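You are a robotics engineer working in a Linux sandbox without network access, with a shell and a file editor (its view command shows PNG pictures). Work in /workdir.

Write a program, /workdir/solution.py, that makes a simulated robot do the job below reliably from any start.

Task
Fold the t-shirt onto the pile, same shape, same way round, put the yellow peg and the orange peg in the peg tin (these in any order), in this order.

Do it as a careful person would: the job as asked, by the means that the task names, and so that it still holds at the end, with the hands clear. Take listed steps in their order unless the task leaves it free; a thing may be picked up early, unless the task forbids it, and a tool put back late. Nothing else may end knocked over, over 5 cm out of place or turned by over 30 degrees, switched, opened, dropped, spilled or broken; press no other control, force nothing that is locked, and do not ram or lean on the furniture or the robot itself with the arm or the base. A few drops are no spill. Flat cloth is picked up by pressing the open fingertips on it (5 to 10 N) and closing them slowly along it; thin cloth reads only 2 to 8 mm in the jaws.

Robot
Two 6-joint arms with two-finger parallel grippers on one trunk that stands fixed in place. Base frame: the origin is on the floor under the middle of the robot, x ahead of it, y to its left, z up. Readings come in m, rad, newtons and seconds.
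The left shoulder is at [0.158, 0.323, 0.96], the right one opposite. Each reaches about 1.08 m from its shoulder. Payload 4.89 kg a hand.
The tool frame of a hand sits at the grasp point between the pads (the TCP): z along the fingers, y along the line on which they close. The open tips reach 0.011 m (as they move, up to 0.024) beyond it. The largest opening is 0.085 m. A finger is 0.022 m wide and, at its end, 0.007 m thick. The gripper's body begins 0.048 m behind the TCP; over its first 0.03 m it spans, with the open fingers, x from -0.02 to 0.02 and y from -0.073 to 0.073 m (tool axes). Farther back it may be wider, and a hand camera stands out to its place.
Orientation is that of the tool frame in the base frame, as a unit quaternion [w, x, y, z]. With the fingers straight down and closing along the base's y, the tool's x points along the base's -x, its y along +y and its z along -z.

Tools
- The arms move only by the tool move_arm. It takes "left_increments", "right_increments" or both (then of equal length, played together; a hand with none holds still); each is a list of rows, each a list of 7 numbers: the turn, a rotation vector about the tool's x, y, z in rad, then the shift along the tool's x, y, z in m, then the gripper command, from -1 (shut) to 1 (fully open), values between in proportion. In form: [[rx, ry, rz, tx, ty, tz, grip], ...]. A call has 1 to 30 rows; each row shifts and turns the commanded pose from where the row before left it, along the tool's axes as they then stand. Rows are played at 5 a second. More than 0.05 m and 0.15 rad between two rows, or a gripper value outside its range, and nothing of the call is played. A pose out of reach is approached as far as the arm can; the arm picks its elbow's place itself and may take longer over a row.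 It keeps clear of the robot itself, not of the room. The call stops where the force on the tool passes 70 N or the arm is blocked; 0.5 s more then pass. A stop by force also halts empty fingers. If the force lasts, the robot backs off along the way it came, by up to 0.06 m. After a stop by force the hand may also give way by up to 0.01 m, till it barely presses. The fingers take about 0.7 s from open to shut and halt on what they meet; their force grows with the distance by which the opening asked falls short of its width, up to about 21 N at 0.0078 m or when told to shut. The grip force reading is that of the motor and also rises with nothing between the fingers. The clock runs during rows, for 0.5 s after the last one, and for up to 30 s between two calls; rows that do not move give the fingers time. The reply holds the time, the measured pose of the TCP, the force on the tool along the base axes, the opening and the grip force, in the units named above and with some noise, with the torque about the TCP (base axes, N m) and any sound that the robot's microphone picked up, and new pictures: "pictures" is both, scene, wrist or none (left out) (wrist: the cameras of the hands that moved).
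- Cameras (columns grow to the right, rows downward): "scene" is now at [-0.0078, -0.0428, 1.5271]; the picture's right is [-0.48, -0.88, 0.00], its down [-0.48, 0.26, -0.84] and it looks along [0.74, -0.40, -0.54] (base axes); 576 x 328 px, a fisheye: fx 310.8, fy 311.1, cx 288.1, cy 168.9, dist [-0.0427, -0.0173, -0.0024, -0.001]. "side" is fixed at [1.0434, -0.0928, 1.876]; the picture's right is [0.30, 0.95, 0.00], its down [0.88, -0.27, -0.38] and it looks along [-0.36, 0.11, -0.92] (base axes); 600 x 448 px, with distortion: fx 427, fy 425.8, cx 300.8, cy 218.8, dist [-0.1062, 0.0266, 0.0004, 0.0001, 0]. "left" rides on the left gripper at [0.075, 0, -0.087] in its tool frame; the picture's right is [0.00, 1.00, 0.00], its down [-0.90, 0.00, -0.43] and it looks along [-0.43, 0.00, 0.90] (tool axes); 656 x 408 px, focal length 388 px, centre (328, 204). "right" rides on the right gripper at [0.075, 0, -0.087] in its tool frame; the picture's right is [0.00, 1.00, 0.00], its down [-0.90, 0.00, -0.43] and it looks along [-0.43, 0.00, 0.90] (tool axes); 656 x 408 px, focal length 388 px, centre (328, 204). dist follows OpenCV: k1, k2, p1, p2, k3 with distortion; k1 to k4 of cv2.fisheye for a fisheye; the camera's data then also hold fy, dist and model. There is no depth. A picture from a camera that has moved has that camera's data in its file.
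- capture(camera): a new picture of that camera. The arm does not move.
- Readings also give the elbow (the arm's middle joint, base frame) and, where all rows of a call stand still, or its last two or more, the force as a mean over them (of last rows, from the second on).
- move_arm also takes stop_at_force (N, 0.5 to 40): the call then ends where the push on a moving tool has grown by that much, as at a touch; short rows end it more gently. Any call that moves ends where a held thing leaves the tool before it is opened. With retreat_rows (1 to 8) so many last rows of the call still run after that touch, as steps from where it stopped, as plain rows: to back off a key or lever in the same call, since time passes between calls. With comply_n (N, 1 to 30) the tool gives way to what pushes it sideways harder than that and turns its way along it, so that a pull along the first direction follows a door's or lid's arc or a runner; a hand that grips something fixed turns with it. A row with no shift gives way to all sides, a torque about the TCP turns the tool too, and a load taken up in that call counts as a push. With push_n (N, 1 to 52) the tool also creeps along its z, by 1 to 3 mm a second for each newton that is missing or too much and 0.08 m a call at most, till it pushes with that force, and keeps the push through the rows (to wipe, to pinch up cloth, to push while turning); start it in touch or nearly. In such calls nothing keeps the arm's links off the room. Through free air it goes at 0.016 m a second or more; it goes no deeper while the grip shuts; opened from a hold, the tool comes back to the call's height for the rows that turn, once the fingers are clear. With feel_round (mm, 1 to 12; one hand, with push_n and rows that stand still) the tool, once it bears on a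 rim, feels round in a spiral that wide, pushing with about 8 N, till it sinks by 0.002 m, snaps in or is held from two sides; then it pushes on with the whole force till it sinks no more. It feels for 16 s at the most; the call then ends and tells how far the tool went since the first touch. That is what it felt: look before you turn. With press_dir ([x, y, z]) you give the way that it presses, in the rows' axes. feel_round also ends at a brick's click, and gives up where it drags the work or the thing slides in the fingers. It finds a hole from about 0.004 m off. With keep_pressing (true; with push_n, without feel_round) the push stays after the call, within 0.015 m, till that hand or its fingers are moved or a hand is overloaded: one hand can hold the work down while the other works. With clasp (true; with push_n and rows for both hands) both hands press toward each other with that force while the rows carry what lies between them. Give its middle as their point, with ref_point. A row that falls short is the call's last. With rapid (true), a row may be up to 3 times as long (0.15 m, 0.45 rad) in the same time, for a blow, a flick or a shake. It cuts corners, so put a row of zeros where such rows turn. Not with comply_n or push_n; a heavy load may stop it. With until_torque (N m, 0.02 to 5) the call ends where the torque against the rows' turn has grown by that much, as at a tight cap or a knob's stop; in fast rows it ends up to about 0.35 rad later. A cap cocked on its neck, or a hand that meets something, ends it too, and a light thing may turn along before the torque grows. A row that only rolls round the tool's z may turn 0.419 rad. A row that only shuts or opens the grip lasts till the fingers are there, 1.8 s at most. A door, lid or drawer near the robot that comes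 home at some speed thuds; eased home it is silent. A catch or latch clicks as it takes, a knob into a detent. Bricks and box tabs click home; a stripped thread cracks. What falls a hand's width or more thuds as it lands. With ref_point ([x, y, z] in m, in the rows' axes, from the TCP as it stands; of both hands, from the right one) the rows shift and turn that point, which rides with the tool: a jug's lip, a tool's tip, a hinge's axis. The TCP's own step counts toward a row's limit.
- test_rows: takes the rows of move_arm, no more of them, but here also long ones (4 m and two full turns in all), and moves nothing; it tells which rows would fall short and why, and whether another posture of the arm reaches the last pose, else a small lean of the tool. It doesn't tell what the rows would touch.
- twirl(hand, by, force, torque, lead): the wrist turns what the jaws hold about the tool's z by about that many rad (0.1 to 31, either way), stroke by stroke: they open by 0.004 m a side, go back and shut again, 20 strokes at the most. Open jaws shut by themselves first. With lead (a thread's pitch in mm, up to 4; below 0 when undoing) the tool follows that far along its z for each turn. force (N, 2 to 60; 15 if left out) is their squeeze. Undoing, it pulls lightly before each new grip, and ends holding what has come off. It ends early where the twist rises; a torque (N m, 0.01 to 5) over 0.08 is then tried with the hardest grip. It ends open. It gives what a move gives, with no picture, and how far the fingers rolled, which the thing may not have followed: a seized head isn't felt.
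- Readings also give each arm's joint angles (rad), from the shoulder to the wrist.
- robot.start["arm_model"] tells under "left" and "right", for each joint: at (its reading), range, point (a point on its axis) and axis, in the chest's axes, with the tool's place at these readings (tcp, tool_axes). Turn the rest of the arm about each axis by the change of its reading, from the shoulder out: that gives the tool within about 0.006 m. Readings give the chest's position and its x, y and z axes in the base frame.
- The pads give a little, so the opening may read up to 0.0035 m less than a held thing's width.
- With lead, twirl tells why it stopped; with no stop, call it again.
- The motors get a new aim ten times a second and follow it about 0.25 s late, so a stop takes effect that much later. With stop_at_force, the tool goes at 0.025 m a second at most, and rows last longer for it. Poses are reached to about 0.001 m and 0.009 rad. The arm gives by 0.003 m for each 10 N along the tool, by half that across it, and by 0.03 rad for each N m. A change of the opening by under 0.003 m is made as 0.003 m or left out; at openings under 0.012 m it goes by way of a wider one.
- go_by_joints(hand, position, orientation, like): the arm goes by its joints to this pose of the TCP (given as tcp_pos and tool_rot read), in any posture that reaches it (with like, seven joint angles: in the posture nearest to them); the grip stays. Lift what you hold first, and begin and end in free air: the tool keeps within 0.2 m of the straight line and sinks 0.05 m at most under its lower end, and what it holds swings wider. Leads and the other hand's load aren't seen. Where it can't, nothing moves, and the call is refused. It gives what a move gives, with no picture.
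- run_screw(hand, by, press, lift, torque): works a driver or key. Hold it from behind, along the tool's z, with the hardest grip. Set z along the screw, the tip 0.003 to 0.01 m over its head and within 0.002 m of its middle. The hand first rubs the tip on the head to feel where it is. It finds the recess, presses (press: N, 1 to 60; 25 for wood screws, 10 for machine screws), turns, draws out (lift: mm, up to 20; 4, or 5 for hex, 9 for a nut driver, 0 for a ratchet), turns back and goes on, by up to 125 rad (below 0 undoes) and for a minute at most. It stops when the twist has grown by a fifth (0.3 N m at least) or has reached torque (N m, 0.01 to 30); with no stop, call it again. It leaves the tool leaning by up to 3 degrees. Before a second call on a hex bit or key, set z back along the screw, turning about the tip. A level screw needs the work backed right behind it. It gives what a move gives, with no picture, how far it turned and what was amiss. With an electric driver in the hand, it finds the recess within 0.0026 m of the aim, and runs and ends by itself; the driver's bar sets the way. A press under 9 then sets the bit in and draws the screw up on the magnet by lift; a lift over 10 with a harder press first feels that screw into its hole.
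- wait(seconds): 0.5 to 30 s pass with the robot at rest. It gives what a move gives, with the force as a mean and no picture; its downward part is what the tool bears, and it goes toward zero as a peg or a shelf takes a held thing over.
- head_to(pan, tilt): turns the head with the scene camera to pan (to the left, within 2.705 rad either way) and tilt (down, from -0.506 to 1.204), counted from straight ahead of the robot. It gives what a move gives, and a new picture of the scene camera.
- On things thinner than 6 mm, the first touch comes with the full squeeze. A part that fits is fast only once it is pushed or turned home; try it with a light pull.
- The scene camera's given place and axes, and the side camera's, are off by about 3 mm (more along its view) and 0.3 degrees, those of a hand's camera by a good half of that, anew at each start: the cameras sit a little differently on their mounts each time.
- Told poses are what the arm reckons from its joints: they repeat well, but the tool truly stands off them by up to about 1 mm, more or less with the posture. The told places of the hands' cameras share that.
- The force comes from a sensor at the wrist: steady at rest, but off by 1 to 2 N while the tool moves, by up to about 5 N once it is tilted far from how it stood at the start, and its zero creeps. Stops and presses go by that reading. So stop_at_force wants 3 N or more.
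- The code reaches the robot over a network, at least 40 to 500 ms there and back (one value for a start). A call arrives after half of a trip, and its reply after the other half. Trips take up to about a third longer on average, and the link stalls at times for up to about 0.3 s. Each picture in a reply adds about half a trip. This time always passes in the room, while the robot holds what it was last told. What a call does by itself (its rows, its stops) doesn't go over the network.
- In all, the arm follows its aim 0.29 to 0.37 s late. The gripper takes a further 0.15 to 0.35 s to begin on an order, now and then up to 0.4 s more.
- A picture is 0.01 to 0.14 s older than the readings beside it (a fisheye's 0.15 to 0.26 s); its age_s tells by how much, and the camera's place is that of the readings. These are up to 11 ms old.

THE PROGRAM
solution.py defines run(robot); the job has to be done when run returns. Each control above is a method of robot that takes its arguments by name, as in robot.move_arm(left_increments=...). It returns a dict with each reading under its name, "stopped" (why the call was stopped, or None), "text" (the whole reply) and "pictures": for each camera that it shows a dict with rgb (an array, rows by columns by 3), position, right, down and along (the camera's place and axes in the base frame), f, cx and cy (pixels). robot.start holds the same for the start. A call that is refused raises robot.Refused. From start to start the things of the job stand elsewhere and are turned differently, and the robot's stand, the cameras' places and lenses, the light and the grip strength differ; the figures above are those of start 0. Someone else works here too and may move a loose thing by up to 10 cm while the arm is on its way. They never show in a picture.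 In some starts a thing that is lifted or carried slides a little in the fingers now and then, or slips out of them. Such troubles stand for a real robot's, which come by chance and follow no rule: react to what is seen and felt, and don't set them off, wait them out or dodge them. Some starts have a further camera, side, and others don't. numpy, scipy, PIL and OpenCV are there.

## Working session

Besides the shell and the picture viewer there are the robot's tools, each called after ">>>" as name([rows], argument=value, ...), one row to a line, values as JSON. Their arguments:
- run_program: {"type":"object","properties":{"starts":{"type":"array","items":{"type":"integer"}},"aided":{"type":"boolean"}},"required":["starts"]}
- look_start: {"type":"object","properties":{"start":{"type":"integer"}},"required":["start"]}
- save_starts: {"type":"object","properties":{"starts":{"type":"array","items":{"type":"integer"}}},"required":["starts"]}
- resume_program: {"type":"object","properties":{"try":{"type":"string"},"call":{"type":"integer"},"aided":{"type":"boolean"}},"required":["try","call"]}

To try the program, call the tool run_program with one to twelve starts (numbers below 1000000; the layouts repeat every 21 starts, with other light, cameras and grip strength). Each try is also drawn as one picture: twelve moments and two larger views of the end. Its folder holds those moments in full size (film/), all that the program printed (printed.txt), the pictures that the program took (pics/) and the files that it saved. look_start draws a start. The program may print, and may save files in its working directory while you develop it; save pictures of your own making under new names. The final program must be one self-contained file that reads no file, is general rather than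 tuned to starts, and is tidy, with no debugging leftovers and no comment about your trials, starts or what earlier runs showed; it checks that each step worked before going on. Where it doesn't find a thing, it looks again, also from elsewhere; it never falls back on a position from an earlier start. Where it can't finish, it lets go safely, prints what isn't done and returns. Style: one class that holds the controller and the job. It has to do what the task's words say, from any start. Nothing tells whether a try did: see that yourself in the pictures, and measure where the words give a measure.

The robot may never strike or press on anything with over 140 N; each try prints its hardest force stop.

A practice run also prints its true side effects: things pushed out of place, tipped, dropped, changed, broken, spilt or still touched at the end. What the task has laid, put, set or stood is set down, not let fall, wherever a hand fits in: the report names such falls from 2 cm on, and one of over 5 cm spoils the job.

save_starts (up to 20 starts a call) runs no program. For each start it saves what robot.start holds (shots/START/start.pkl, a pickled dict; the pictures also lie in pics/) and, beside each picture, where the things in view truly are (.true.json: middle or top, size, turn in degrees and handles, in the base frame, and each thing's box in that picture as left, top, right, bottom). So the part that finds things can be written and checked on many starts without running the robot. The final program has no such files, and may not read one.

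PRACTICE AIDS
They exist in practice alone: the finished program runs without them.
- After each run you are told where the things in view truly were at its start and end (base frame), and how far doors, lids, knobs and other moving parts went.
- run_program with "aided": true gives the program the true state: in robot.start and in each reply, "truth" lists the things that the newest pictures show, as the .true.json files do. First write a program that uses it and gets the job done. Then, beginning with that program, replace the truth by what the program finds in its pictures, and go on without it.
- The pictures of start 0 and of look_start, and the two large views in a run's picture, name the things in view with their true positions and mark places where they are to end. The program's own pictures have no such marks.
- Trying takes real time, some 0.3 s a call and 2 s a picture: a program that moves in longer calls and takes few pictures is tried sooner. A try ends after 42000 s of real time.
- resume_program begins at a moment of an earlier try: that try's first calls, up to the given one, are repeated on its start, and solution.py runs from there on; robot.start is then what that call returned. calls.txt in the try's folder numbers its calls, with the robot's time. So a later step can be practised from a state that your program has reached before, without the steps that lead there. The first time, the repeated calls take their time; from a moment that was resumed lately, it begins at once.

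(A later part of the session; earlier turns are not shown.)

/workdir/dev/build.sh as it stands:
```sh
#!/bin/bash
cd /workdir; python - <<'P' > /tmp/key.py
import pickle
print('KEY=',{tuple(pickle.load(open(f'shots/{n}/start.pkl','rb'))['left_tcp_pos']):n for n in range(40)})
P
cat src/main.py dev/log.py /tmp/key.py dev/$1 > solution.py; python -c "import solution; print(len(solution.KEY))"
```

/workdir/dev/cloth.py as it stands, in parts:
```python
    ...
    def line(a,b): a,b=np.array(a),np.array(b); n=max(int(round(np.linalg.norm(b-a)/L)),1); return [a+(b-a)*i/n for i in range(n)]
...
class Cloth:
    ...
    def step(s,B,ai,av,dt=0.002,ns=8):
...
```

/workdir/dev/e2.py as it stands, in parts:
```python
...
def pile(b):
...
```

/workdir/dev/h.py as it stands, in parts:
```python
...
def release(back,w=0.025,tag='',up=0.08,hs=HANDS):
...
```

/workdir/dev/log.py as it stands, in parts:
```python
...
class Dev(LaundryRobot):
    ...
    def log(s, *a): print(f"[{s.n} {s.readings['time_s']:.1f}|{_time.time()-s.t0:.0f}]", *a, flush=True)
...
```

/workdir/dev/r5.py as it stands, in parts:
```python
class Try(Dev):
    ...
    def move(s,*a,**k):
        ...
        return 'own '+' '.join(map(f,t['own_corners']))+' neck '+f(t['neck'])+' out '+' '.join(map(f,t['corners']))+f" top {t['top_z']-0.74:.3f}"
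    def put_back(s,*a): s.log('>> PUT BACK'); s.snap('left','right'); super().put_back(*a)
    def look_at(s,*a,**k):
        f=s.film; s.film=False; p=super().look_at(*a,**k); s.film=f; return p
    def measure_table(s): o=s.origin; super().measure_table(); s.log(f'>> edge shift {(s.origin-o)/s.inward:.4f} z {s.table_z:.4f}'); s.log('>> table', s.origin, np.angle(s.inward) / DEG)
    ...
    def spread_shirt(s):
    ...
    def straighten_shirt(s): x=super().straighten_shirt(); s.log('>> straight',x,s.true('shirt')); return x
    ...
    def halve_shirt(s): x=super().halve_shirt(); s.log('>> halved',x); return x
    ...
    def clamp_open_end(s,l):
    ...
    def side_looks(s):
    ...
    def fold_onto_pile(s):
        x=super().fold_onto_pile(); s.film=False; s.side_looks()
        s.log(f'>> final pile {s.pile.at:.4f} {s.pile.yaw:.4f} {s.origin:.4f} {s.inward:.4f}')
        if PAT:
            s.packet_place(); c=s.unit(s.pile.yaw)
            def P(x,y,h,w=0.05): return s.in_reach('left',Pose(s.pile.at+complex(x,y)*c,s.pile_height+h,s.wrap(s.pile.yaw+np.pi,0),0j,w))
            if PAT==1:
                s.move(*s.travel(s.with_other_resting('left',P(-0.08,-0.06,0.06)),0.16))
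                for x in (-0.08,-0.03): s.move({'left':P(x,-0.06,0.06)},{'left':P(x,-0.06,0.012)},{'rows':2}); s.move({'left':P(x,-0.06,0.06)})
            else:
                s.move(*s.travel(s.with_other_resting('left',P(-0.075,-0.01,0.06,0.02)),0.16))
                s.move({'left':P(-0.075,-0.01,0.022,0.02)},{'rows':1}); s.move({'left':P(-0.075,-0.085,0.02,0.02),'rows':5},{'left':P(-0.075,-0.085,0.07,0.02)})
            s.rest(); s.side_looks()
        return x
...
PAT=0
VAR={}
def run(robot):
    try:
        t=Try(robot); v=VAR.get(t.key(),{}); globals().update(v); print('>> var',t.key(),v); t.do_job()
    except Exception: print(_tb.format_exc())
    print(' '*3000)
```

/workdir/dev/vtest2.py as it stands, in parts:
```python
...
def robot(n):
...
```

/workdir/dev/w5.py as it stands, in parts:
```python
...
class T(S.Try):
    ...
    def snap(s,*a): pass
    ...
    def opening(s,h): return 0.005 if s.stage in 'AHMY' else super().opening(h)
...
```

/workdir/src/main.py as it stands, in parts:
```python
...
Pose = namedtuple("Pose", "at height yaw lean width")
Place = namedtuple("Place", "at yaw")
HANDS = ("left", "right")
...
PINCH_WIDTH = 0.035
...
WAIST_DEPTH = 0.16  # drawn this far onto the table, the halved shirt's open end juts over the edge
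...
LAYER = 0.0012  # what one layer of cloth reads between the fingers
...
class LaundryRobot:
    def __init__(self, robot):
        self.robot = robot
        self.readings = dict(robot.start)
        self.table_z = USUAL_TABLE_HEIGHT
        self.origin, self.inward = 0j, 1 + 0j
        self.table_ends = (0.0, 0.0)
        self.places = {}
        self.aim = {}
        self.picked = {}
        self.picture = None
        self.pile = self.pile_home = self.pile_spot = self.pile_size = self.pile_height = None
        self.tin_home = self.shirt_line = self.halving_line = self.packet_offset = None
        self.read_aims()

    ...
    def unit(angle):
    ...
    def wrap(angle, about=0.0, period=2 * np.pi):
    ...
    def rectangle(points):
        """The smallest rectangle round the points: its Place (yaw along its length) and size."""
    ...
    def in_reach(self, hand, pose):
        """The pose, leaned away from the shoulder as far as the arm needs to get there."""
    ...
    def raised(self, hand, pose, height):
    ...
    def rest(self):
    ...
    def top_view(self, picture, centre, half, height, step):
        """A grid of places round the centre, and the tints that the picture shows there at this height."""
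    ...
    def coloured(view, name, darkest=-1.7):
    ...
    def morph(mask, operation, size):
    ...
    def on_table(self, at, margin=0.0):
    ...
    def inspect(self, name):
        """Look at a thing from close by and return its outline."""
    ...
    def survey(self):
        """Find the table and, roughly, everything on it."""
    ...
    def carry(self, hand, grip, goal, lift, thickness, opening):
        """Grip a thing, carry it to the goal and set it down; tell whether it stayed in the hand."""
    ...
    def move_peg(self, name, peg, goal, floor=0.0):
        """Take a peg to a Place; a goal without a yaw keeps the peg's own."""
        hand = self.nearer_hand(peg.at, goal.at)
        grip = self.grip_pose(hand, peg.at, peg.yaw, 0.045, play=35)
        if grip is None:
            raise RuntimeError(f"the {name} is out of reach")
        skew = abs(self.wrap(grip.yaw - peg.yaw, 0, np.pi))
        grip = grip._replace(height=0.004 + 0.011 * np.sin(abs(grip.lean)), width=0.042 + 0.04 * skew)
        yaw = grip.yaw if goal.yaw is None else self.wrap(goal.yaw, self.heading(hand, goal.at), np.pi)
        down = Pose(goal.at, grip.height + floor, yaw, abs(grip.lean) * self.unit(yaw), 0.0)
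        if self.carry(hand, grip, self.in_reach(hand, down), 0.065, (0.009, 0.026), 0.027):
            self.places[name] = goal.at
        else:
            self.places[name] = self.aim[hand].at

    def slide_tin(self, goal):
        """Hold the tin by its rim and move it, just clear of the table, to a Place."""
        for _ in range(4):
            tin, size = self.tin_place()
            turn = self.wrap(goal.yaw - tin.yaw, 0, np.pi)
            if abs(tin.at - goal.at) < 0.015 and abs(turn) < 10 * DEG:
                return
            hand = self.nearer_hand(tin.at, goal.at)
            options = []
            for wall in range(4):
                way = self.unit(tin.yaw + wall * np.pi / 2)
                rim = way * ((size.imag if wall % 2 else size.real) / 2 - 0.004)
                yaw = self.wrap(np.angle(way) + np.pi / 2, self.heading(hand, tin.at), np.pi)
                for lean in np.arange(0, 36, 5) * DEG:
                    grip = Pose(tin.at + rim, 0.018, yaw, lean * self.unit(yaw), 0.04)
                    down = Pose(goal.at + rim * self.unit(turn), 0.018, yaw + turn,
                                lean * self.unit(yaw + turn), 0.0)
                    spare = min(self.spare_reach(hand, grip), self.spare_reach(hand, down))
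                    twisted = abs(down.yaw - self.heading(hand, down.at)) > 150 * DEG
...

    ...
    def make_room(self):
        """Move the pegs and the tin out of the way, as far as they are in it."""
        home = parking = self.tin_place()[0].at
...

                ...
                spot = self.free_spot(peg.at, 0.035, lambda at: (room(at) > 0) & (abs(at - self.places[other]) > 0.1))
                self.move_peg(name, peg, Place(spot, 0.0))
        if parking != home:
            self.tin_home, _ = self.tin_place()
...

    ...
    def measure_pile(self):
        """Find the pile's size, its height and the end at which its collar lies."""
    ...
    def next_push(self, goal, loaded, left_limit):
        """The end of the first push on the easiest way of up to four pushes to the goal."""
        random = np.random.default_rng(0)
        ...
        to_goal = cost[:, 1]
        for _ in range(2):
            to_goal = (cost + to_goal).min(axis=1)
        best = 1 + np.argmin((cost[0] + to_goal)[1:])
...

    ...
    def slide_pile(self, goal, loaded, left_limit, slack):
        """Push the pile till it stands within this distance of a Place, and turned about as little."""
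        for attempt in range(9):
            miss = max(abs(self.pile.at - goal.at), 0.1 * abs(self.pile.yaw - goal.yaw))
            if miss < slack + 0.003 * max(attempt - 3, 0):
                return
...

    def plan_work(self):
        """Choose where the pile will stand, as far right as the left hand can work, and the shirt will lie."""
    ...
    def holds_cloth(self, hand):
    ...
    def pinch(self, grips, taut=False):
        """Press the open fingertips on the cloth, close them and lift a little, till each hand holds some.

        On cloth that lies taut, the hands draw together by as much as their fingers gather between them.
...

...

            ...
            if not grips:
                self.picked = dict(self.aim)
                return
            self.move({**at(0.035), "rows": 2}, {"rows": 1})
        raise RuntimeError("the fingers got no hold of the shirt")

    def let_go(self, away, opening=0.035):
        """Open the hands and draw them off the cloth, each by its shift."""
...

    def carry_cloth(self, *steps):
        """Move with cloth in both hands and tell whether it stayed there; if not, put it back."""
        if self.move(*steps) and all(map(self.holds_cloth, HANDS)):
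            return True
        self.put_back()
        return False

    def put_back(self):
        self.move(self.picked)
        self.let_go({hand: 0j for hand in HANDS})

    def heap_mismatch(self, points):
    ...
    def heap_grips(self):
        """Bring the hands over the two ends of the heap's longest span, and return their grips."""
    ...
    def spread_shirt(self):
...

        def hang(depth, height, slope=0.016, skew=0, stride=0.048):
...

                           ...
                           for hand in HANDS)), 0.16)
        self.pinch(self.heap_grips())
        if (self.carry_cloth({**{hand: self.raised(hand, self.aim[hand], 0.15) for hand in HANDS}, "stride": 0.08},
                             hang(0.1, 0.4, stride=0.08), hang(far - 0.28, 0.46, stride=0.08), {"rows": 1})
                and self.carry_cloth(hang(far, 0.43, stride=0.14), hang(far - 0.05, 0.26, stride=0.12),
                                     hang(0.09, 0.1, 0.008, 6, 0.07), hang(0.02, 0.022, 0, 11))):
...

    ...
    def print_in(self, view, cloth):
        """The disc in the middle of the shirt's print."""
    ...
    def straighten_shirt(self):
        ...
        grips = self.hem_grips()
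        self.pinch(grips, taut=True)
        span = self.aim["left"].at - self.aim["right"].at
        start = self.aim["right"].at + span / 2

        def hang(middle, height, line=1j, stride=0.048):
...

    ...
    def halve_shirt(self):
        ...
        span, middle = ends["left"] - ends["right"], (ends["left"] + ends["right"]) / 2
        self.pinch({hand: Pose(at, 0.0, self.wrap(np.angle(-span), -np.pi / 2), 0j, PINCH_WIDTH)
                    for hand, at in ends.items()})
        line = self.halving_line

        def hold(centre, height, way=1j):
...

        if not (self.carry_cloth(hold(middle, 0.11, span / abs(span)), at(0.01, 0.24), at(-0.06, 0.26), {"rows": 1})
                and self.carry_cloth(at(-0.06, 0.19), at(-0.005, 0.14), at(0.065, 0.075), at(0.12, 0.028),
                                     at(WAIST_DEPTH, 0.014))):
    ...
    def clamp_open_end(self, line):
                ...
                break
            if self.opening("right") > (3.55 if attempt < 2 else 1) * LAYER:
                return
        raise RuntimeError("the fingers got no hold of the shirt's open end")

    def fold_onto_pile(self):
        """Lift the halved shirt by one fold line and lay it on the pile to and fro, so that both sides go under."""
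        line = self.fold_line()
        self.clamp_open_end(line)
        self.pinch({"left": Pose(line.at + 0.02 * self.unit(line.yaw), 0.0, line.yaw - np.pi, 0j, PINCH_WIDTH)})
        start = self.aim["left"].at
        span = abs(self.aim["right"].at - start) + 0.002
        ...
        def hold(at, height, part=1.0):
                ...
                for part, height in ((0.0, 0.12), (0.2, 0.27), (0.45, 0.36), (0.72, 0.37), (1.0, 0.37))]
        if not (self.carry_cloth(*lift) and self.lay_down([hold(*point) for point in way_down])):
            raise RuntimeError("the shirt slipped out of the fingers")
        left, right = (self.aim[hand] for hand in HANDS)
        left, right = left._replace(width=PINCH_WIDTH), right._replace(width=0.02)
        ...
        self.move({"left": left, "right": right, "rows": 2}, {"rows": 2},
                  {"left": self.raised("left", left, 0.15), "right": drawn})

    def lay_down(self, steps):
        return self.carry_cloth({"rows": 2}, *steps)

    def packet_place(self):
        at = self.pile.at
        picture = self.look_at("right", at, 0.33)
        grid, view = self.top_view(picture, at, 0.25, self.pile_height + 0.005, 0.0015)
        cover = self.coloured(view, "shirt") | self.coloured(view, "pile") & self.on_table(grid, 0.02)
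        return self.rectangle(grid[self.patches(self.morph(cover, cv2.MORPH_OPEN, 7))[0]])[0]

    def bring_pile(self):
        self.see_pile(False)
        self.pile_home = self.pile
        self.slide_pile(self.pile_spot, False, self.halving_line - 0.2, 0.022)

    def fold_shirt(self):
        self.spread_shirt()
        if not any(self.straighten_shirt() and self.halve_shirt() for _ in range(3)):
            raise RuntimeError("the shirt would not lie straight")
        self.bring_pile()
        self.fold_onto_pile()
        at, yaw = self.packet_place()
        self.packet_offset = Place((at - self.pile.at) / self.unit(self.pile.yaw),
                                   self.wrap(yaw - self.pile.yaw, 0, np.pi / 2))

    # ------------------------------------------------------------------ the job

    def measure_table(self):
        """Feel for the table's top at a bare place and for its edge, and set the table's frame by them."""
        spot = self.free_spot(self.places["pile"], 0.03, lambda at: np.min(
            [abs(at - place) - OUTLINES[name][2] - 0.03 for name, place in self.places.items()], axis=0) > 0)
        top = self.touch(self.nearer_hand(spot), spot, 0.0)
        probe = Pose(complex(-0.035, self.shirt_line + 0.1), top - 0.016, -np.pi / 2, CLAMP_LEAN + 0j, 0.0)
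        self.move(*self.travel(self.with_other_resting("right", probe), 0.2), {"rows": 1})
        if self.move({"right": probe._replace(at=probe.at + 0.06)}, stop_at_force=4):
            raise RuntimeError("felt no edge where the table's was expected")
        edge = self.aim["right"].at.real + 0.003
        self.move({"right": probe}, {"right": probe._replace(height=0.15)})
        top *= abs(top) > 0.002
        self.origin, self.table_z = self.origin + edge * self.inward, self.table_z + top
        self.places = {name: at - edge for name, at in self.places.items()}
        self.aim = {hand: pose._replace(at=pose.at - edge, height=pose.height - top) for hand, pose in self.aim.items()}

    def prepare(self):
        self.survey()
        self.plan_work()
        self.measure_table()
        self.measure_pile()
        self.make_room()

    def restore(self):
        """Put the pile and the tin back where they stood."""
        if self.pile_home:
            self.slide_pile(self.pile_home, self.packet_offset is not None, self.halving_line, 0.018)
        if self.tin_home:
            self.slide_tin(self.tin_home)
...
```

View /workdir/shots/9/pics/000_side.png

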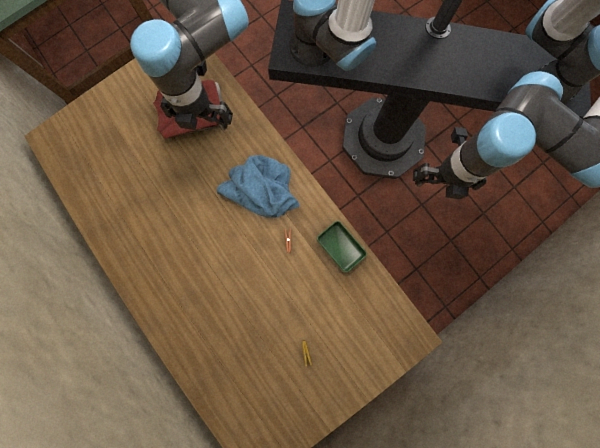

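```bash
cd /workdir; cp src/main.py src/main_013pre.py; python3 - <<'P'
s=open('src/main.py').read()
def rep(a,b,n=1):
    global s
    assert s.count(a)==n,(a,s.count(a))
    s=s.replace(a,b)
# pegs
rep('''        """Take a peg to a Place; a goal without a yaw keeps the peg's own."""''','''        """Take a peg to a Place, and tell whether it got there; a goal without a yaw keeps the peg's own."""''')
rep('''        if self.carry(hand, grip, self.in_reach(hand, down), 0.065, (0.009, 0.026), 0.027):
            self.places[name] = goal.at
        else:
            self.places[name] = self.aim[hand].at
''','''        held = self.carry(hand, grip, self.in_reach(hand, down), 0.065, (0.009, 0.026), 0.027)
        self.places[name] = goal.at if held else (peg.at + self.aim[hand].at) / 2
        return held
''')
rep('''                self.move_peg(name, peg, Place(spot, 0.0))
''','''                if not self.move_peg(name, peg, Place(spot, 0.0)):
                    self.inspect(name)
''')
# pushes
rep("up to four pushes","up to six pushes"); rep("        for _ in range(2):\n            to_goal","        for _ in range(4):\n            to_goal")
rep("for attempt in range(9):","for attempt in range(12):"); rep("max(attempt - 3, 0)","max(attempt - 4, 0)")
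# pinch
rep('''        """Press the open fingertips on the cloth, close them and lift a little, till each hand holds some.
''','''        """Press the open fingertips on the cloth, close them and lift a little; tell whether each hand holds some.
''')
rep('''                self.picked = dict(self.aim)
                return
            self.move({**at(0.035), "rows": 2}, {"rows": 1})
        raise RuntimeError("the fingers got no hold of the shirt")
''','''                self.safe_poses = dict(self.aim)
                return True
            self.move({**at(0.035), "rows": 2}, {"rows": 1})
        self.release()
        return False
''')
rep("self.picked = {}","self.safe_poses = {}")
rep('''    def carry_cloth(self, *steps):
        """Move with cloth in both hands and tell whether it stayed there; if not, put it back."""
        if self.move(*steps) and all(map(self.holds_cloth, HANDS)):
            return True
        self.put_back()
        return False

    def put_back(self):
        self.move(self.picked)
        self.let_go({hand: 0j for hand in HANDS})
''','''    def release(self):
        self.let_go({hand: -0.05 * self.aim[hand].lean for hand in HANDS})

    def carry_cloth(self, *steps):
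        """Move with cloth in both hands and tell whether it stayed there; if not, lay it down on the table."""
        if self.move(*steps) and all(map(self.holds_cloth, HANDS)):
            return True
        self.move({hand: self.raised(hand, pose, max(pose.height, min(self.aim[hand].height, 0.12)))
                   for hand, pose in self.safe_poses.items()}, self.safe_poses)
        self.release()
        return False
''')
rep('''        self.pinch(self.heap_grips())
        if (self.carry_cloth({**{hand: self.raised(hand, self.aim[hand], 0.15) for hand in HANDS}, "stride": 0.08},
                             hang(0.1, 0.4, stride=0.08), hang(far - 0.28, 0.46, stride=0.08), {"rows": 1})
''','''        if not self.pinch(self.heap_grips()):
            return
        if (self.carry_cloth({**{hand: self.raised(hand, self.aim[hand], 0.15) for hand in HANDS}, "stride": 0.08},
                             hang(0.1, 0.4, stride=0.08), hang(far - 0.28, 0.46, stride=0.08), {"rows": 1})
''')
rep('''        self.pinch(grips, taut=True)
''','''        if not self.pinch(grips, taut=True):
            return False
''')
rep('''        self.pinch({hand: Pose(at, 0.0, self.wrap(np.angle(-span), -np.pi / 2), 0j, PINCH_WIDTH)
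                    for hand, at in ends.items()})
''','''        if not self.pinch({hand: Pose(at, 0.0, self.wrap(np.angle(-span), -np.pi / 2), 0j, PINCH_WIDTH)
                           for hand, at in ends.items()}):
            return False
''')
rep('''        if not (self.carry_cloth(hold(middle, 0.11, span / abs(span)), at(0.01, 0.24), at(-0.06, 0.26), {"rows": 1})
''','''        self.safe_poses = at(WAIST_DEPTH + 0.05, 0.014)
        if not (self.carry_cloth(hold(middle, 0.11, span / abs(span)), at(0.01, 0.24), at(-0.06, 0.26), {"rows": 1})
''')
rep('''            if self.opening("right") > (3.55 if attempt < 2 else 1) * LAYER:
                return
        raise RuntimeError("the fingers got no hold of the shirt's open end")
''','''            if self.opening("right") > (3.55 if attempt < 2 else 1) * LAYER:
                return True
        self.release()
        return False
''')
rep('''        self.clamp_open_end(line)
        self.pinch({"left": Pose(line.at + 0.02 * self.unit(line.yaw), 0.0, line.yaw - np.pi, 0j, PINCH_WIDTH)})
''','''        waist = Pose(line.at + 0.02 * self.unit(line.yaw), 0.0, line.yaw - np.pi, 0j, PINCH_WIDTH)
        if not (self.clamp_open_end(line) and self.pinch({"left": waist})):
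            return False
''')
rep('''        if not (self.carry_cloth(*lift) and self.lay_down([hold(*point) for point in way_down])):
            raise RuntimeError("the shirt slipped out of the fingers")
''','''        if not self.carry_cloth(*lift, {"rows": 2}):
            return False
        self.move(*(hold(*point) for point in way_down))
''')
rep('''                  {"left": self.raised("left", left, 0.15), "right": drawn})

    def lay_down(self, steps):
        return self.carry_cloth({"rows": 2}, *steps)

    def packet_place(self):
        at = self.pile.at
        picture = self.look_at("right", at, 0.33)
        grid, view = self.top_view(picture, at, 0.25, self.pile_height + 0.005, 0.0015)
        cover = self.coloured(view, "shirt") | self.coloured(view, "pile") & self.on_table(grid, 0.02)
        return self.rectangle(grid[self.patches(self.morph(cover, cv2.MORPH_OPEN, 7))[0]])[0]
''','''                  {"left": self.raised("left", left, 0.15), "right": drawn})
        return True

    def packet_place(self):
        """The Place of the pile and the folded shirt together."""
        picture = self.look_at("right", self.pile.at, 0.33)
        grid, view = self.top_view(picture, self.pile.at, 0.25, self.pile_height + 0.005, 0.0015)
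        cover = self.coloured(view, "shirt") | self.coloured(view, "pile") & self.on_table(grid, 0.02)
        patches = self.patches(self.morph(cover, cv2.MORPH_OPEN, 7))
        if not patches:
            raise RuntimeError("the pile is not where it was")
        return self.rectangle(grid[patches[0]])[0]

    def lies_neatly(self):
        """Whether the last picture shows the shirt face up, with its edges near those of the pile."""
        grid, view = self.top_view(self.picture, self.pile.at, 0.25, self.pile_height + 0.01, 0.0015)
        cloth = self.patches(self.morph(self.coloured(view, "shirt"), cv2.MORPH_OPEN, 5))
        if not cloth or self.print_in(view, cloth[0]).sum() < 60:
            return False
        local = (grid[cloth[0]] - self.pile.at) / self.unit(self.pile.yaw)
        return all(abs((local / way).real.max() - abs((self.pile_size / way).real) / 2) < 0.03
                   for way in (1, 1j, -1, -1j))
''')
i=s.index("    def fold_shirt(self):"); j=s.index("    # ------------------------------------------------------------------ the job")
s=s[:i].rstrip()+"\n\n"+s[j:]
i=s.index("    def prepare(self):"); j=s.index("def run(robot):")
s=s[:i]+'''    def fold_shirt(self):
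        self.survey()
        self.plan_work()
        self.measure_table()
        self.measure_pile()
        self.make_room()
        self.spread_shirt()
        if not any(self.straighten_shirt() and self.halve_shirt() for _ in range(3)):
            raise RuntimeError("the shirt would not lie straight")
        self.bring_pile()
        if not any(self.fold_onto_pile() for _ in range(3)):
            raise RuntimeError("the fingers kept no hold of the halved shirt")
        at, yaw = self.packet_place()
        self.packet_offset = Place((at - self.pile.at) / self.unit(self.pile.yaw),
                                   self.wrap(yaw - self.pile.yaw, 0, np.pi / 2))
        if not self.lies_neatly():
            print("Not done: the t-shirt is on the pile, but does not look neatly folded.")

    def return_pile(self):
        if self.pile_home:
            self.slide_pile(self.pile_home, self.packet_offset is not None, self.halving_line, 0.018)

    def return_tin(self):
        if self.tin_home:
            self.slide_tin(self.tin_home)

    def stand_back(self):
        """Set down what a hand may still hold, and draw both hands away."""
        for hand in HANDS:
            if self.aim[hand].width == 0:
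                if self.holds_cloth(hand) and self.on_table(self.aim[hand].at):
                    self.move({hand: self.aim[hand]._replace(height=0.005)}, stop_at_force=4)
                self.let_go({hand: -0.05 * self.aim[hand].lean})
        self.rest()

    def attempt(self, step, what):
        try:
            step()
        except (RuntimeError, self.robot.Refused) as trouble:
            print(f"Not done: {what}, as {trouble}.")
            self.stand_back()
            return False
        return True

    def do_job(self):
        folded = self.attempt(self.fold_shirt, "folding the t-shirt onto the pile")
        self.attempt(self.return_pile, "putting the pile back")
        self.attempt(self.return_tin, "putting the tin back")
        if folded:
            self.attempt(self.put_pegs_in_tin, "putting the pegs in the tin")
        else:
            print("Not done: putting the pegs in the tin, which comes after the folding.")
        self.rest()


'''+s[j:]
open('src/main.py','w').write(s)
r=open('dev/r5.py').read()
r=r.replace("    def put_back(s,*a): s.log('>> PUT BACK'); s.snap('left','right'); super().put_back(*a)\n","    def release(s): s.log('>> RELEASE'); s.snap('left','right'); super().release()\n    def lies_neatly(s): x=super().lies_neatly(); s.log('>> neat',x); return x\n")
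r=r.replace("x=super().fold_onto_pile(); s.film=False; s.side_looks()","x=super().fold_onto_pile(); s.film=False\n        if not x: return x\n        s.side_looks()")
r=r.replace("VAR={}","VAR={6:dict(PAT=1),15:dict(PAT=2),35:dict(PAT=1),38:dict(PAT=2),7:dict(PAT=1),3:dict(PAT=2)}")
open('dev/r5.py','w').write(r)
P
bash dev/build.sh r5.py; python3 dev/w5.py "n=6,pa=-23,pd=0.25,all='Y'" 2>&1 | grep -E '\?|>> |Stopped|Not done|Trace|Error|SHORT|File' | cut -c1-190 | head -120
```

```text
40
[3 3.1|0] >> table (0.7010099370990935+0.00020496345498600494j) 0.016752316863112075 [-0.835  0.555]
[3 3.1|0] >> survey shirt 0.194-0.226j 
[3 3.1|0] >> survey pile 0.249-0.551j 
[3 3.1|0] >> survey tin 0.213+0.065j 
[3 3.1|0] >> survey yellow peg 0.167+0.315j 
[3 3.1|0] >> survey orange peg 0.214+0.222j 
[7 7.8|1] >> pile 0.254-0.550j -23.0 size 0.240+0.196j h 0.0420 
[9 10.1|1] >> tin 0.219+0.066j 58 size 0.143+0.098j 
[11 11.4|1] >> yellow peg 0.171+0.316j 16 
[16 19.7|1] >> moved yellow peg 0.171+0.316j -> 0.090+0.390j True
[18 21.2|1] >> orange peg 0.218+0.223j 15 
[23 30.5|1] >> moved orange peg 0.218+0.223j -> 0.120+0.490j True
[25 32.4|1] >> tin 0.219+0.066j 58 size 0.142+0.098j 
[27 33.5|2] >> tin 0.219+0.066j 58 size 0.143+0.098j 
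[34 44.7|2] >> tin 0.220+0.408j 0 size 0.144+0.091j 
[38 48.5|2] >> mismatch 0.00000
[48 75.7|3] >> straight True 
[53 88.2|4] >> halved True
[55 90.3|4] >> see pile 0.254-0.550j -23.0 
[55 90.3|4] >> push 0.254-0.550j -23 -> 0.204-0.682j -11 diff 0.18 dir -90
[59 98.0|4] >> see pile 0.210-0.676j -10.2 
[59 98.0|5] >> push 0.210-0.676j -10 -> 0.205-0.371j -12 diff 0.50 dir 90
[63 106.7|5] >> see pile 0.212-0.378j -12.1 
[63 106.7|6] >> push 0.212-0.378j -12 -> 0.103-0.592j -60 diff 0.37 dir -90
[67 114.4|6] >> see pile 0.108-0.582j -61.0 
[67 114.4|6] >> push 0.108-0.582j -61 -> 0.175-0.549j -72 diff 0.25 dir 90
[71 120.3|7] >> see pile 0.173-0.552j -72.5 
[71 120.3|7] >> push 0.173-0.552j -73 -> 0.115-0.205j -96 diff 0.15 dir -180
[75 129.2|8] >> see pile 0.114-0.212j -96.1 
  ? look_at<look_at left at 0.07+0.25j z0.33 spare 0.100 yaw-head -76 q6 -87 lean 0+0j
  ? look_at<look_at right at -0.24-0.42j z0.30 spare 0.385 yaw-head 0 q6 20 lean 0+0j
  ? clamp_open_end<clamp_open_end right at -0.08+0.22j z0.14 spare 0.152 yaw-head -139 q6 -114 lean 70-0j
  ? clamp_open_end<clamp_open_end right at -0.08+0.22j z-0.02 spare 0.116 yaw-head -139 q6 -114 lean 70-0j
  ? clamp_open_end<clamp_open_end right at -0.02+0.22j z-0.02 spare 0.085 yaw-head -136 q6 -111 lean 70-0j
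  ? clamp_open_end<clamp_open_end right at 0.01+0.22j z-0.02 spare 0.071 yaw-head -135 q6 -110 lean 70-0j
  ? clamp_open_end<clamp_open_end right at 0.01+0.22j z0.04 spare 0.087 yaw-head -135 q6 -110 lean 70-0j
  ? clamp_open_end<clamp_open_end right at -0.00+0.22j z0.01 spare 0.094 yaw-head -135 q6 -111 lean 70-0j
[79 137.9|8] >> clamp 0.005
  ? pinch<fold_onto_pile left at 0.16+0.22j z0.10 spare 0.090 yaw-head 14 q6 4 lean 0+0j
  ? pinch<fold_onto_pile left at 0.16+0.22j z0.05 spare 0.098 yaw-head 14 q6 4 lean 0+0j
  ? pinch<fold_onto_pile left at 0.16+0.22j z0.01 spare 0.103 yaw-head 14 q6 4 lean 0+0j
  ? pinch<fold_onto_pile left at 0.16+0.22j z-0.00 spare 0.103 yaw-head 14 q6 4 lean 0+0j
  ? pinch<fold_onto_pile left at 0.16+0.22j z-0.00 spare 0.103 yaw-head 14 q6 4 lean 0+0j
  ? pinch<fold_onto_pile left at 0.16+0.22j z0.00 spare 0.103 yaw-head 14 q6 4 lean 0+0j
  ? pinch<fold_onto_pile left at 0.16+0.22j z0.02 spare 0.102 yaw-head 14 q6 4 lean 0+0j
  ? carry_cloth<fold_onto_pile left at 0.16+0.22j z0.12 spare 0.085 yaw-head 14 q6 4 lean 0+0j
  ? carry_cloth<fold_onto_pile right at -0.00+0.22j z0.12 spare 0.120 yaw-head -135 q6 -111 lean 70-0j
  ? carry_cloth<fold_onto_pile left at 0.13+0.16j z0.27 spare 0.039 yaw-head 36 q6 25 lean -2-4j
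  ? carry_cloth<fold_onto_pile right at -0.02+0.11j z0.27 spare 0.274 yaw-head -113 q6 -97 lean 67+21j
  ? carry_cloth<fold_onto_pile left at 0.10+0.08j z0.36 spare 0.016 yaw-head 64 q6 51 lean -1-9j
  ? carry_cloth<fold_onto_pile right at -0.03-0.03j z0.36 spare 0.371 yaw-head -84 q6 -81 lean 55+44j
  ? carry_cloth<fold_onto_pile left at 0.07-0.01j z0.37 spare 0.042 yaw-head 93 q6 81 lean 4-15j
  ? carry_cloth<fold_onto_pile right at -0.01-0.16j z0.37 spare 0.363 yaw-head -51 q6 -43 lean 33+62j
  ? carry_cloth<fold_onto_pile left at 0.03-0.11j z0.37 spare 0.069 yaw-head 124 q6 114 lean 14-16j
  ? carry_cloth<fold_onto_pile right at 0.02-0.27j z0.37 spare 0.183 yaw-head -17 q6 41 lean 5+70j
  ? fold_onto_pile<fold_onto_pile left at 0.03-0.11j z0.34 spare 0.082 yaw-head 124 q6 114 lean 14-16j
  ? fold_onto_pile<fold_onto_pile right at 0.02-0.27j z0.34 spare 0.196 yaw-head -17 q6 41 lean 5+70j
  ? fold_onto_pile<fold_onto_pile left at 0.15-0.12j z0.25 spare 0.026 yaw-head 120 q6 111 lean 14-16j
  ? fold_onto_pile<fold_onto_pile right at 0.13-0.28j z0.25 spare 0.125 yaw-head -14 q6 37 lean 5+70j
  ? fold_onto_pile<fold_onto_pile left at 0.22-0.12j z0.21 spare 0.018 yaw-head 118 q6 111 lean 22-21j
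  ? fold_onto_pile<fold_onto_pile right at 0.20-0.29j z0.21 spare 0.067 yaw-head -13 q6 34 lean 5+70j
  ? fold_onto_pile<fold_onto_pile left at 0.20-0.12j z0.17 spare 0.014 yaw-head 119 q6 110 lean 17-18j
  ? fold_onto_pile<fold_onto_pile right at 0.19-0.28j z0.17 spare 0.087 yaw-head -13 q6 35 lean 5+70j
  ? fold_onto_pile<fold_onto_pile left at 0.15-0.12j z0.14 spare 0.052 yaw-head 120 q6 111 lean 14-16j
  ? fold_onto_pile<fold_onto_pile right at 0.13-0.28j z0.14 spare 0.145 yaw-head -14 q6 37 lean 5+70j
  ? fold_onto_pile<fold_onto_pile left at 0.10-0.11j z0.08 spare 0.099 yaw-head 122 q6 112 lean 14-16j
  ? fold_onto_pile<fold_onto_pile right at 0.09-0.28j z0.08 spare 0.192 yaw-head -15 q6 38 lean 5+70j
  ? fold_onto_pile<fold_onto_pile left at 0.07-0.11j z0.07 spare 0.125 yaw-head 123 q6 113 lean 14-16j
  ? fold_onto_pile<fold_onto_pile right at 0.06-0.28j z0.07 spare 0.219 yaw-head -16 q6 40 lean 5+70j
  ? fold_onto_pile<fold_onto_pile left at 0.05-0.11j z0.07 spare 0.142 yaw-head 123 q6 113 lean 14-16j
  ? fold_onto_pile<fold_onto_pile right at 0.04-0.27j z0.07 spare 0.239 yaw-head -16 q6 40 lean 5+70j
  ? fold_onto_pile<fold_onto_pile left at 0.05-0.11j z0.07 spare 0.142 yaw-head 123 q6 113 lean 14-16j
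  ? fold_onto_pile<fold_onto_pile right at 0.04-0.27j z0.07 spare 0.239 yaw-head -16 q6 40 lean 5+70j
  ? fold_onto_pile<fold_onto_pile left at 0.05-0.11j z0.15 spare 0.129 yaw-head 123 q6 113 lean 14-16j
  ? fold_onto_pile<fold_onto_pile right at 0.04-0.33j z0.08 spare 0.222 yaw-head -11 q6 49 lean 5+70j
  ? side_look<side_looks left at 0.05-0.11j z0.20 spare 0.117 yaw-head 123 q6 113 lean 14-16j
  ? side_look<side_looks right at 0.04-0.33j z0.20 spare 0.206 yaw-head -11 q6 49 lean 5+70j
  ? side_look<side_looks left at -0.24+0.42j z0.30 spare 0.385 yaw-head 0 q6 -20 lean 0+0j
  ? side_look<side_looks right at -0.06-0.24j z0.20 spare 0.480 yaw-head -17 q6 -4 lean 55+0j
  ? side_look<side_looks left at -0.24+0.42j z0.30 spare 0.385 yaw-head 0 q6 -20 lean 0+0j
  ? side_look<side_looks right at -0.06-0.24j z0.08 spare 0.474 yaw-head -17 q6 -4 lean 55
  ? side_look<side_looks right at -0.06-0.24j z0.20 spare 0.480 yaw-head -17 q6 -4 lean 55
  ? side_look<side_looks left at -0.24+0.42j z0.30 spare 0.385 yaw-head 0 q6 -20 lean 0+0j
  ? side_look<side_looks right at 0.09-0.43j z0.20 spare 0.155 yaw-head 91 q6 130 lean 6+55j
  ? side_look<side_looks left at -0.24+0.42j z0.30 spare 0.385 yaw-head 0 q6 -20 lean 0+0j
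  ? side_look<side_looks right at 0.09-0.43j z0.08 spare 0.175 yaw-head 91 q6 130 lean 6+55j
[88 160.6|9] >> final pile 0.1136-0.2118j -1.6771 0.7000+0.0000j 1.0000+0.0000j
[90 162.7|9] >> neat False
Not done: the t-shirt is on the pile, but does not look neatly folded.
[90 162.7|9] >> push 0.114-0.212j -96 -> 0.254-0.550j -23 diff 0.53 dir 0
[94 171.8|10] >> see pile 0.248-0.540j -21.3 
[96 173.5|10] >> tin 0.220+0.409j 180 size 0.144+0.091j 
[103 184.7|10] >> tin 0.218+0.066j 58 size 0.143+0.098j 
```

```bash
cd /workdir; sed -i 's/38:dict(PAT=2)/19:dict(PAT=2)/' dev/r5.py; bash dev/build.sh r5.py; cp src/main.py src/main_013.py
```

```text
40
```

>>> run_program(starts=[9,6,15,35,37,13,0,3,19,20,10,7], aided=true)

```text
start 9: the program ran to its end; ended at 212 s after 94 calls; force stops 0; side effects: gal tee on the floor; picture: runs/013_start9/film.png
truly, at the start (base frame, m): sky blue t-shirt middle [0.554, -0.524, 0.766], its own corners (two of the hem, then the upper outer ends) [[0.566, -0.539, 0.741], [0.568, -0.473, 0.741], [0.568, -0.43, 0.745], [0.571, -0.622, 0.741]], the middle of its top edge [0.615, -0.427, 0.741], 24% lying open; yellow peg middle [1.036, -0.305, 0.748], turned -161.0 degrees; peg tin top [0.706, -0.243, 0.744], turned -132.0 degrees; orange peg middle [0.709, -0.406, 0.748], turned 11.0 degrees; peg tin middle [0.706, -0.243, 0.76], turned -132.0 degrees; folded red t-shirt middle [0.323, -0.804, 0.771], turned -160.0 degrees; folded white t-shirt middle [0.317, -0.801, 0.75], turned -162.0 degrees
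truly, at the end (base frame, m): sky blue t-shirt middle [0.55, -0.301, 0.018], its own corners (two of the hem, then the upper outer ends) [[0.503, -0.373, 0.035], [0.646, -0.292, 0.004], [0.717, -0.245, 0.001], [0.403, -0.45, 0.001]], the middle of its top edge [0.519, -0.253, 0.002], 29% lying open; yellow peg middle [0.95, -0.612, 0.748], turned 135.0 degrees; peg tin top [0.707, -0.244, 0.744], turned -132.0 degrees; orange peg middle [0.833, -0.553, 0.748], turned -46.0 degrees; folded red t-shirt middle [0.323, -0.804, 0.771], turned -160.0 degrees; folded white t-shirt middle [0.317, -0.801, 0.75], turned -162.0 degrees

start 6: the program ran to its end; ended at 339 s after 151 calls; force stops 0; side effects: none; picture: runs/013_start6/film.png
truly, at the start (base frame, m): sky blue t-shirt middle [0.893, -0.232, 0.766], its own corners (two of the hem, then the upper outer ends) [[0.908, -0.243, 0.741], [0.888, -0.179, 0.741], [0.874, -0.139, 0.745], [0.941, -0.318, 0.741]], the middle of its top edge [0.917, -0.12, 0.741], 24% lying open; yellow peg middle [0.871, 0.316, 0.748], turned -164.0 degrees; peg tin top [0.92, 0.065, 0.744], turned 58.0 degrees; orange peg middle [0.918, 0.223, 0.748], turned -165.0 degrees
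truly, at the end (base frame, m): sky blue t-shirt middle [0.943, -0.527, 0.794], its own corners (two of the hem, then the upper outer ends) [[1.037, -0.562, 0.783], [0.998, -0.627, 0.783], [0.977, -0.514, 0.791], [0.969, -0.587, 0.787]], the middle of its top edge [1.047, -0.57, 0.783], 27% lying open; yellow peg middle [0.912, 0.098, 0.752], turned -125.0 degrees; peg tin top [0.918, 0.07, 0.744], turned 59.0 degrees; orange peg middle [0.92, 0.051, 0.752], turned -121.0 degrees

start 15: the program ran to its end; ended at 332 s after 161 calls; force stops 0; side effects: none; picture: runs/013_start15/film.png
truly, at the start (base frame, m): sky blue t-shirt middle [0.872, -0.326, 0.766], its own corners (two of the hem, then the upper outer ends) [[0.89, -0.333, 0.741], [0.859, -0.274, 0.741], [0.838, -0.237, 0.745], [0.935, -0.402, 0.741]], the middle of its top edge [0.877, -0.211, 0.741], 24% lying open; yellow peg middle [0.878, -0.022, 0.748], turned 146.0 degrees; peg tin top [0.793, 0.183, 0.744], turned -73.0 degrees; orange peg middle [1.084, 0.223, 0.748], turned -129.0 degrees; folded red t-shirt middle [0.883, -0.582, 0.771], turned -102.0 degrees
truly, at the end (base frame, m): sky blue t-shirt middle [0.862, -0.613, 0.791], its own corners (two of the hem, then the upper outer ends) [[0.973, -0.597, 0.783], [0.952, -0.652, 0.783], [0.892, -0.563, 0.796], [0.898, -0.626, 0.782]], the middle of its top edge [0.971, -0.623, 0.783], 24% lying open; yellow peg middle [0.778, 0.191, 0.752], turned 100.0 degrees; peg tin top [0.801, 0.181, 0.744], turned -72.0 degrees; orange peg middle [0.819, 0.165, 0.752], turned 108.0 degrees

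start 35: the program ran to its end; ended at 325 s after 156 calls; force stops 0; side effects: none; picture: runs/013_start35/film.png
truly, at the start (base frame, m): sky blue t-shirt middle [0.793, -0.143, 0.766], its own corners (two of the hem, then the upper outer ends) [[0.808, -0.155, 0.741], [0.796, -0.089, 0.741], [0.787, -0.048, 0.745], [0.83, -0.234, 0.741]], the middle of its top edge [0.832, -0.035, 0.741], 24% lying open; yellow peg middle [0.696, 0.407, 0.748], turned 144.0 degrees; peg tin top [0.817, 0.15, 0.744], turned 33.0 degrees; orange peg middle [0.875, 0.329, 0.748], turned 111.0 degrees
truly, at the end (base frame, m): sky blue t-shirt middle [0.792, -0.43, 0.796], its own corners (two of the hem, then the upper outer ends) [[0.888, -0.379, 0.783], [0.891, -0.438, 0.784], [0.799, -0.406, 0.793], [0.863, -0.435, 0.783]], the middle of its top edge [0.9, -0.391, 0.788], 27% lying open; yellow peg middle [0.827, 0.17, 0.752], turned -150.0 degrees; peg tin top [0.82, 0.146, 0.744], turned 34.0 degrees; orange peg middle [0.813, 0.124, 0.752], turned -147.0 degrees; folded red t-shirt middle [0.796, -0.428, 0.771], turned -66.0 degrees

start 37: the program ran to its end; ended at 328 s after 151 calls; force stops 0; side effects: none; picture: runs/013_start37/film.png
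truly, at the start (base frame, m): sky blue t-shirt middle [0.844, -0.356, 0.766], its own corners (two of the hem, then the upper outer ends) [[0.862, -0.362, 0.741], [0.826, -0.306, 0.741], [0.802, -0.271, 0.745], [0.913, -0.427, 0.741]], the middle of its top edge [0.839, -0.241, 0.741], 24% lying open; yellow peg middle [0.901, 0.2, 0.748], turned 66.0 degrees; peg tin top [0.74, 0.153, 0.744], turned -103.0 degrees; orange peg middle [0.935, -0.03, 0.748], turned -109.0 degrees; peg tin middle [0.74, 0.153, 0.76], turned -103.0 degrees; folded red t-shirt middle [0.834, -0.604, 0.771], turned -70.0 degrees; folded white t-shirt middle [0.837, -0.61, 0.75], turned -73.0 degrees
truly, at the end (base frame, m): sky blue t-shirt middle [0.814, -0.615, 0.794], its own corners (two of the hem, then the upper outer ends) [[0.911, -0.568, 0.783], [0.919, -0.614, 0.783], [0.84, -0.564, 0.791], [0.865, -0.653, 0.782]], the middle of its top edge [0.914, -0.564, 0.795], 26% lying open; yellow peg middle [0.724, 0.179, 0.752], turned -106.0 degrees; peg tin top [0.736, 0.156, 0.744], turned -103.0 degrees; orange peg middle [0.745, 0.135, 0.752], turned -104.0 degrees

start 13: the program ran to its end; ended at 376 s after 155 calls; force stops 0; side effects: none; picture: runs/013_start13/film.png
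truly, at the start (base frame, m): sky blue t-shirt middle [0.953, -0.149, 0.766], its own corners (two of the hem, then the upper outer ends) [[0.97, -0.156, 0.741], [0.938, -0.098, 0.741], [0.916, -0.062, 0.745], [1.017, -0.224, 0.741]], the middle of its top edge [0.955, -0.034, 0.741], 24% lying open; yellow peg middle [0.931, 0.486, 0.748], turned -154.0 degrees; peg tin top [0.912, 0.183, 0.744], turned -112.0 degrees; orange peg middle [0.876, 0.344, 0.748], turned -80.0 degrees
truly, at the end (base frame, m): sky blue t-shirt middle [0.893, -0.487, 0.801], its own corners (two of the hem, then the upper outer ends) [[0.925, -0.557, 0.784], [0.887, -0.495, 0.8], [0.923, -0.452, 0.787], [0.971, -0.524, 0.783]], the middle of its top edge [1.03, -0.464, 0.784], 24% lying open; yellow peg middle [0.904, 0.203, 0.752], turned -116.0 degrees; peg tin top [0.913, 0.181, 0.744], turned -112.0 degrees; orange peg middle [0.918, 0.158, 0.752], turned 69.0 degrees

start 0: the program ran to its end; ended at 345 s after 147 calls; force stops 0; side effects: none; picture: runs/013_start0/film.png
truly, at the start (base frame, m): sky blue t-shirt middle [0.887, -0.328, 0.766], its own corners (two of the hem, then the upper outer ends) [[0.903, -0.338, 0.741], [0.883, -0.274, 0.741], [0.87, -0.234, 0.745], [0.934, -0.414, 0.741]], the middle of its top edge [0.914, -0.216, 0.741], 24% lying open; yellow peg middle [1.012, 0.033, 0.748], turned 162.0 degrees; peg tin top [0.823, 0.038, 0.744], turned -107.0 degrees; orange peg middle [0.934, 0.26, 0.748], turned 30.0 degrees
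truly, at the end (base frame, m): sky blue t-shirt middle [0.905, -0.597, 0.797], its own corners (two of the hem, then the upper outer ends) [[1.0, -0.604, 0.786], [0.997, -0.614, 0.783], [0.918, -0.549, 0.791], [0.946, -0.624, 0.782]], the middle of its top edge [1.01, -0.547, 0.789], 25% lying open; yellow peg middle [0.821, 0.062, 0.752], turned 72.0 degrees; peg tin top [0.829, 0.037, 0.744], turned -107.0 degrees; orange peg middle [0.838, 0.019, 0.752], turned -108.0 degrees

start 3: the program ran to its end; ended at 317 s after 149 calls; force stops 0; side effects: none; picture: runs/013_start3/film.png
truly, at the start (base frame, m): sky blue t-shirt middle [0.895, -0.098, 0.766], its own corners (two of the hem, then the upper outer ends) [[0.913, -0.103, 0.741], [0.874, -0.048, 0.741], [0.849, -0.014, 0.745], [0.967, -0.165, 0.741]], the middle of its top edge [0.884, 0.017, 0.741], 24% lying open; yellow peg middle [0.865, 0.452, 0.748], turned 115.0 degrees; peg tin top [0.791, 0.293, 0.744], turned -105.0 degrees; orange peg middle [0.902, 0.266, 0.748], turned -40.0 degrees; peg tin middle [0.791, 0.293, 0.76], turned -105.0 degrees
truly, at the end (base frame, m): sky blue t-shirt middle [0.909, -0.446, 0.796], its own corners (two of the hem, then the upper outer ends) [[1.017, -0.441, 0.784], [0.995, -0.493, 0.783], [0.947, -0.415, 0.792], [0.945, -0.467, 0.783]], the middle of its top edge [1.023, -0.441, 0.786], 25% lying open; yellow peg middle [0.775, 0.317, 0.752], turned -109.0 degrees; peg tin top [0.787, 0.294, 0.744], turned -105.0 degrees; orange peg middle [0.794, 0.269, 0.752], turned 75.0 degrees

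start 19: the program ran to its end; ended at 337 s after 150 calls; force stops 0; side effects: none; picture: runs/013_start19/film.png
truly, at the start (base frame, m): sky blue t-shirt middle [0.804, -0.301, 0.766], its own corners (two of the hem, then the upper outer ends) [[0.822, -0.308, 0.741], [0.791, -0.249, 0.741], [0.77, -0.212, 0.745], [0.867, -0.377, 0.741]], the middle of its top edge [0.809, -0.186, 0.741], 24% lying open; yellow peg middle [0.972, 0.296, 0.748], turned -161.0 degrees; peg tin top [0.676, 0.199, 0.744], turned -81.0 degrees; orange peg middle [0.776, 0.07, 0.748], turned 46.0 degrees
truly, at the end (base frame, m): sky blue t-shirt middle [0.816, -0.649, 0.791], its own corners (two of the hem, then the upper outer ends) [[0.889, -0.574, 0.784], [0.911, -0.63, 0.796], [0.799, -0.606, 0.8], [0.848, -0.618, 0.782]], the middle of its top edge [0.918, -0.611, 0.784], 21% lying open; yellow peg middle [0.648, 0.211, 0.752], turned 93.0 degrees; peg tin top [0.672, 0.198, 0.744], turned -80.0 degrees; orange peg middle [0.686, 0.184, 0.752], turned -80.0 degrees; peg tin middle [0.672, 0.198, 0.76], turned -80.0 degrees

start 20: the program ran to its end; ended at 263 s after 128 calls; force stops 0; side effects: none; picture: runs/013_start20/film.png
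truly, at the start (base frame, m): sky blue t-shirt middle [0.777, -0.291, 0.766], its own corners (two of the hem, then the upper outer ends) [[0.791, -0.303, 0.741], [0.78, -0.237, 0.741], [0.772, -0.196, 0.745], [0.813, -0.383, 0.741]], the middle of its top edge [0.817, -0.183, 0.741], 24% lying open; yellow peg middle [0.96, 0.243, 0.748], turned -17.0 degrees; peg tin top [0.682, 0.173, 0.744], turned -102.0 degrees; orange peg middle [0.895, 0.039, 0.748], turned 66.0 degrees; peg tin middle [0.682, 0.173, 0.76], turned -102.0 degrees
truly, at the end (base frame, m): sky blue t-shirt middle [0.853, -0.587, 0.796], its own corners (two of the hem, then the upper outer ends) [[0.962, -0.595, 0.785], [0.949, -0.652, 0.784], [0.874, -0.554, 0.793], [0.896, -0.623, 0.783]], the middle of its top edge [0.965, -0.58, 0.787], 26% lying open; yellow peg middle [0.667, 0.2, 0.752], turned -106.0 degrees; peg tin top [0.681, 0.177, 0.744], turned -101.0 degrees; orange peg middle [0.689, 0.156, 0.752], turned 80.0 degrees; peg tin middle [0.681, 0.177, 0.76], turned -101.0 degrees

start 10: the program ran to its end; ended at 241 s after 109 calls; force stops 0; side effects: none; picture: runs/013_start10/film.png
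truly, at the start (base frame, m): sky blue t-shirt middle [0.789, -0.157, 0.766], its own corners (two of the hem, then the upper outer ends) [[0.807, -0.162, 0.741], [0.768, -0.107, 0.741], [0.743, -0.073, 0.745], [0.861, -0.224, 0.741]], the middle of its top edge [0.778, -0.042, 0.741], 24% lying open; yellow peg middle [0.849, 0.513, 0.748], turned 48.0 degrees; peg tin top [0.76, 0.382, 0.744], turned -78.0 degrees; orange peg middle [0.893, 0.292, 0.748], turned 161.0 degrees; peg tin middle [0.76, 0.382, 0.76], turned -78.0 degrees
truly, at the end (base frame, m): sky blue t-shirt middle [0.813, -0.452, 0.795], its own corners (two of the hem, then the upper outer ends) [[0.891, -0.391, 0.783], [0.922, -0.464, 0.787], [0.814, -0.423, 0.791], [0.868, -0.461, 0.782]], the middle of its top edge [0.92, -0.42, 0.784], 27% lying open; yellow peg middle [0.743, 0.397, 0.752], turned -82.0 degrees; peg tin top [0.762, 0.382, 0.744], turned -78.0 degrees; orange peg middle [0.781, 0.369, 0.752], turned 102.0 degrees; peg tin middle [0.762, 0.382, 0.76], turned -78.0 degrees

start 7: the program ran to its end; ended at 258 s after 121 calls; force stops 2, the hardest at 108 N; side effects: none; picture: runs/013_start7/film.png
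truly, at the start (base frame, m): sky blue t-shirt middle [0.852, -0.238, 0.766], its own corners (two of the hem, then the upper outer ends) [[0.865, -0.251, 0.741], [0.858, -0.185, 0.741], [0.853, -0.143, 0.745], [0.881, -0.332, 0.741]], the middle of its top edge [0.899, -0.133, 0.741], 24% lying open; yellow peg middle [1.052, 0.146, 0.748], turned 8.0 degrees; peg tin top [0.828, 0.095, 0.744], turned -81.0 degrees; orange peg middle [0.828, 0.271, 0.748], turned 149.0 degrees
truly, at the end (base frame, m): sky blue t-shirt middle [0.702, 0.082, 0.743], its own corners (two of the hem, then the upper outer ends) [[0.641, -0.077, 0.722], [0.645, 0.22, 0.69], [0.728, 0.262, 0.741], [0.659, -0.08, 0.746]], the middle of its top edge [0.634, 0.086, 0.673], 37% lying open; yellow peg middle [1.052, 0.146, 0.748], turned 8.0 degrees; peg tin top [0.828, 0.095, 0.744], turned -81.0 degrees; orange peg middle [0.953, 0.321, 0.748], turned -180.0 degrees
```

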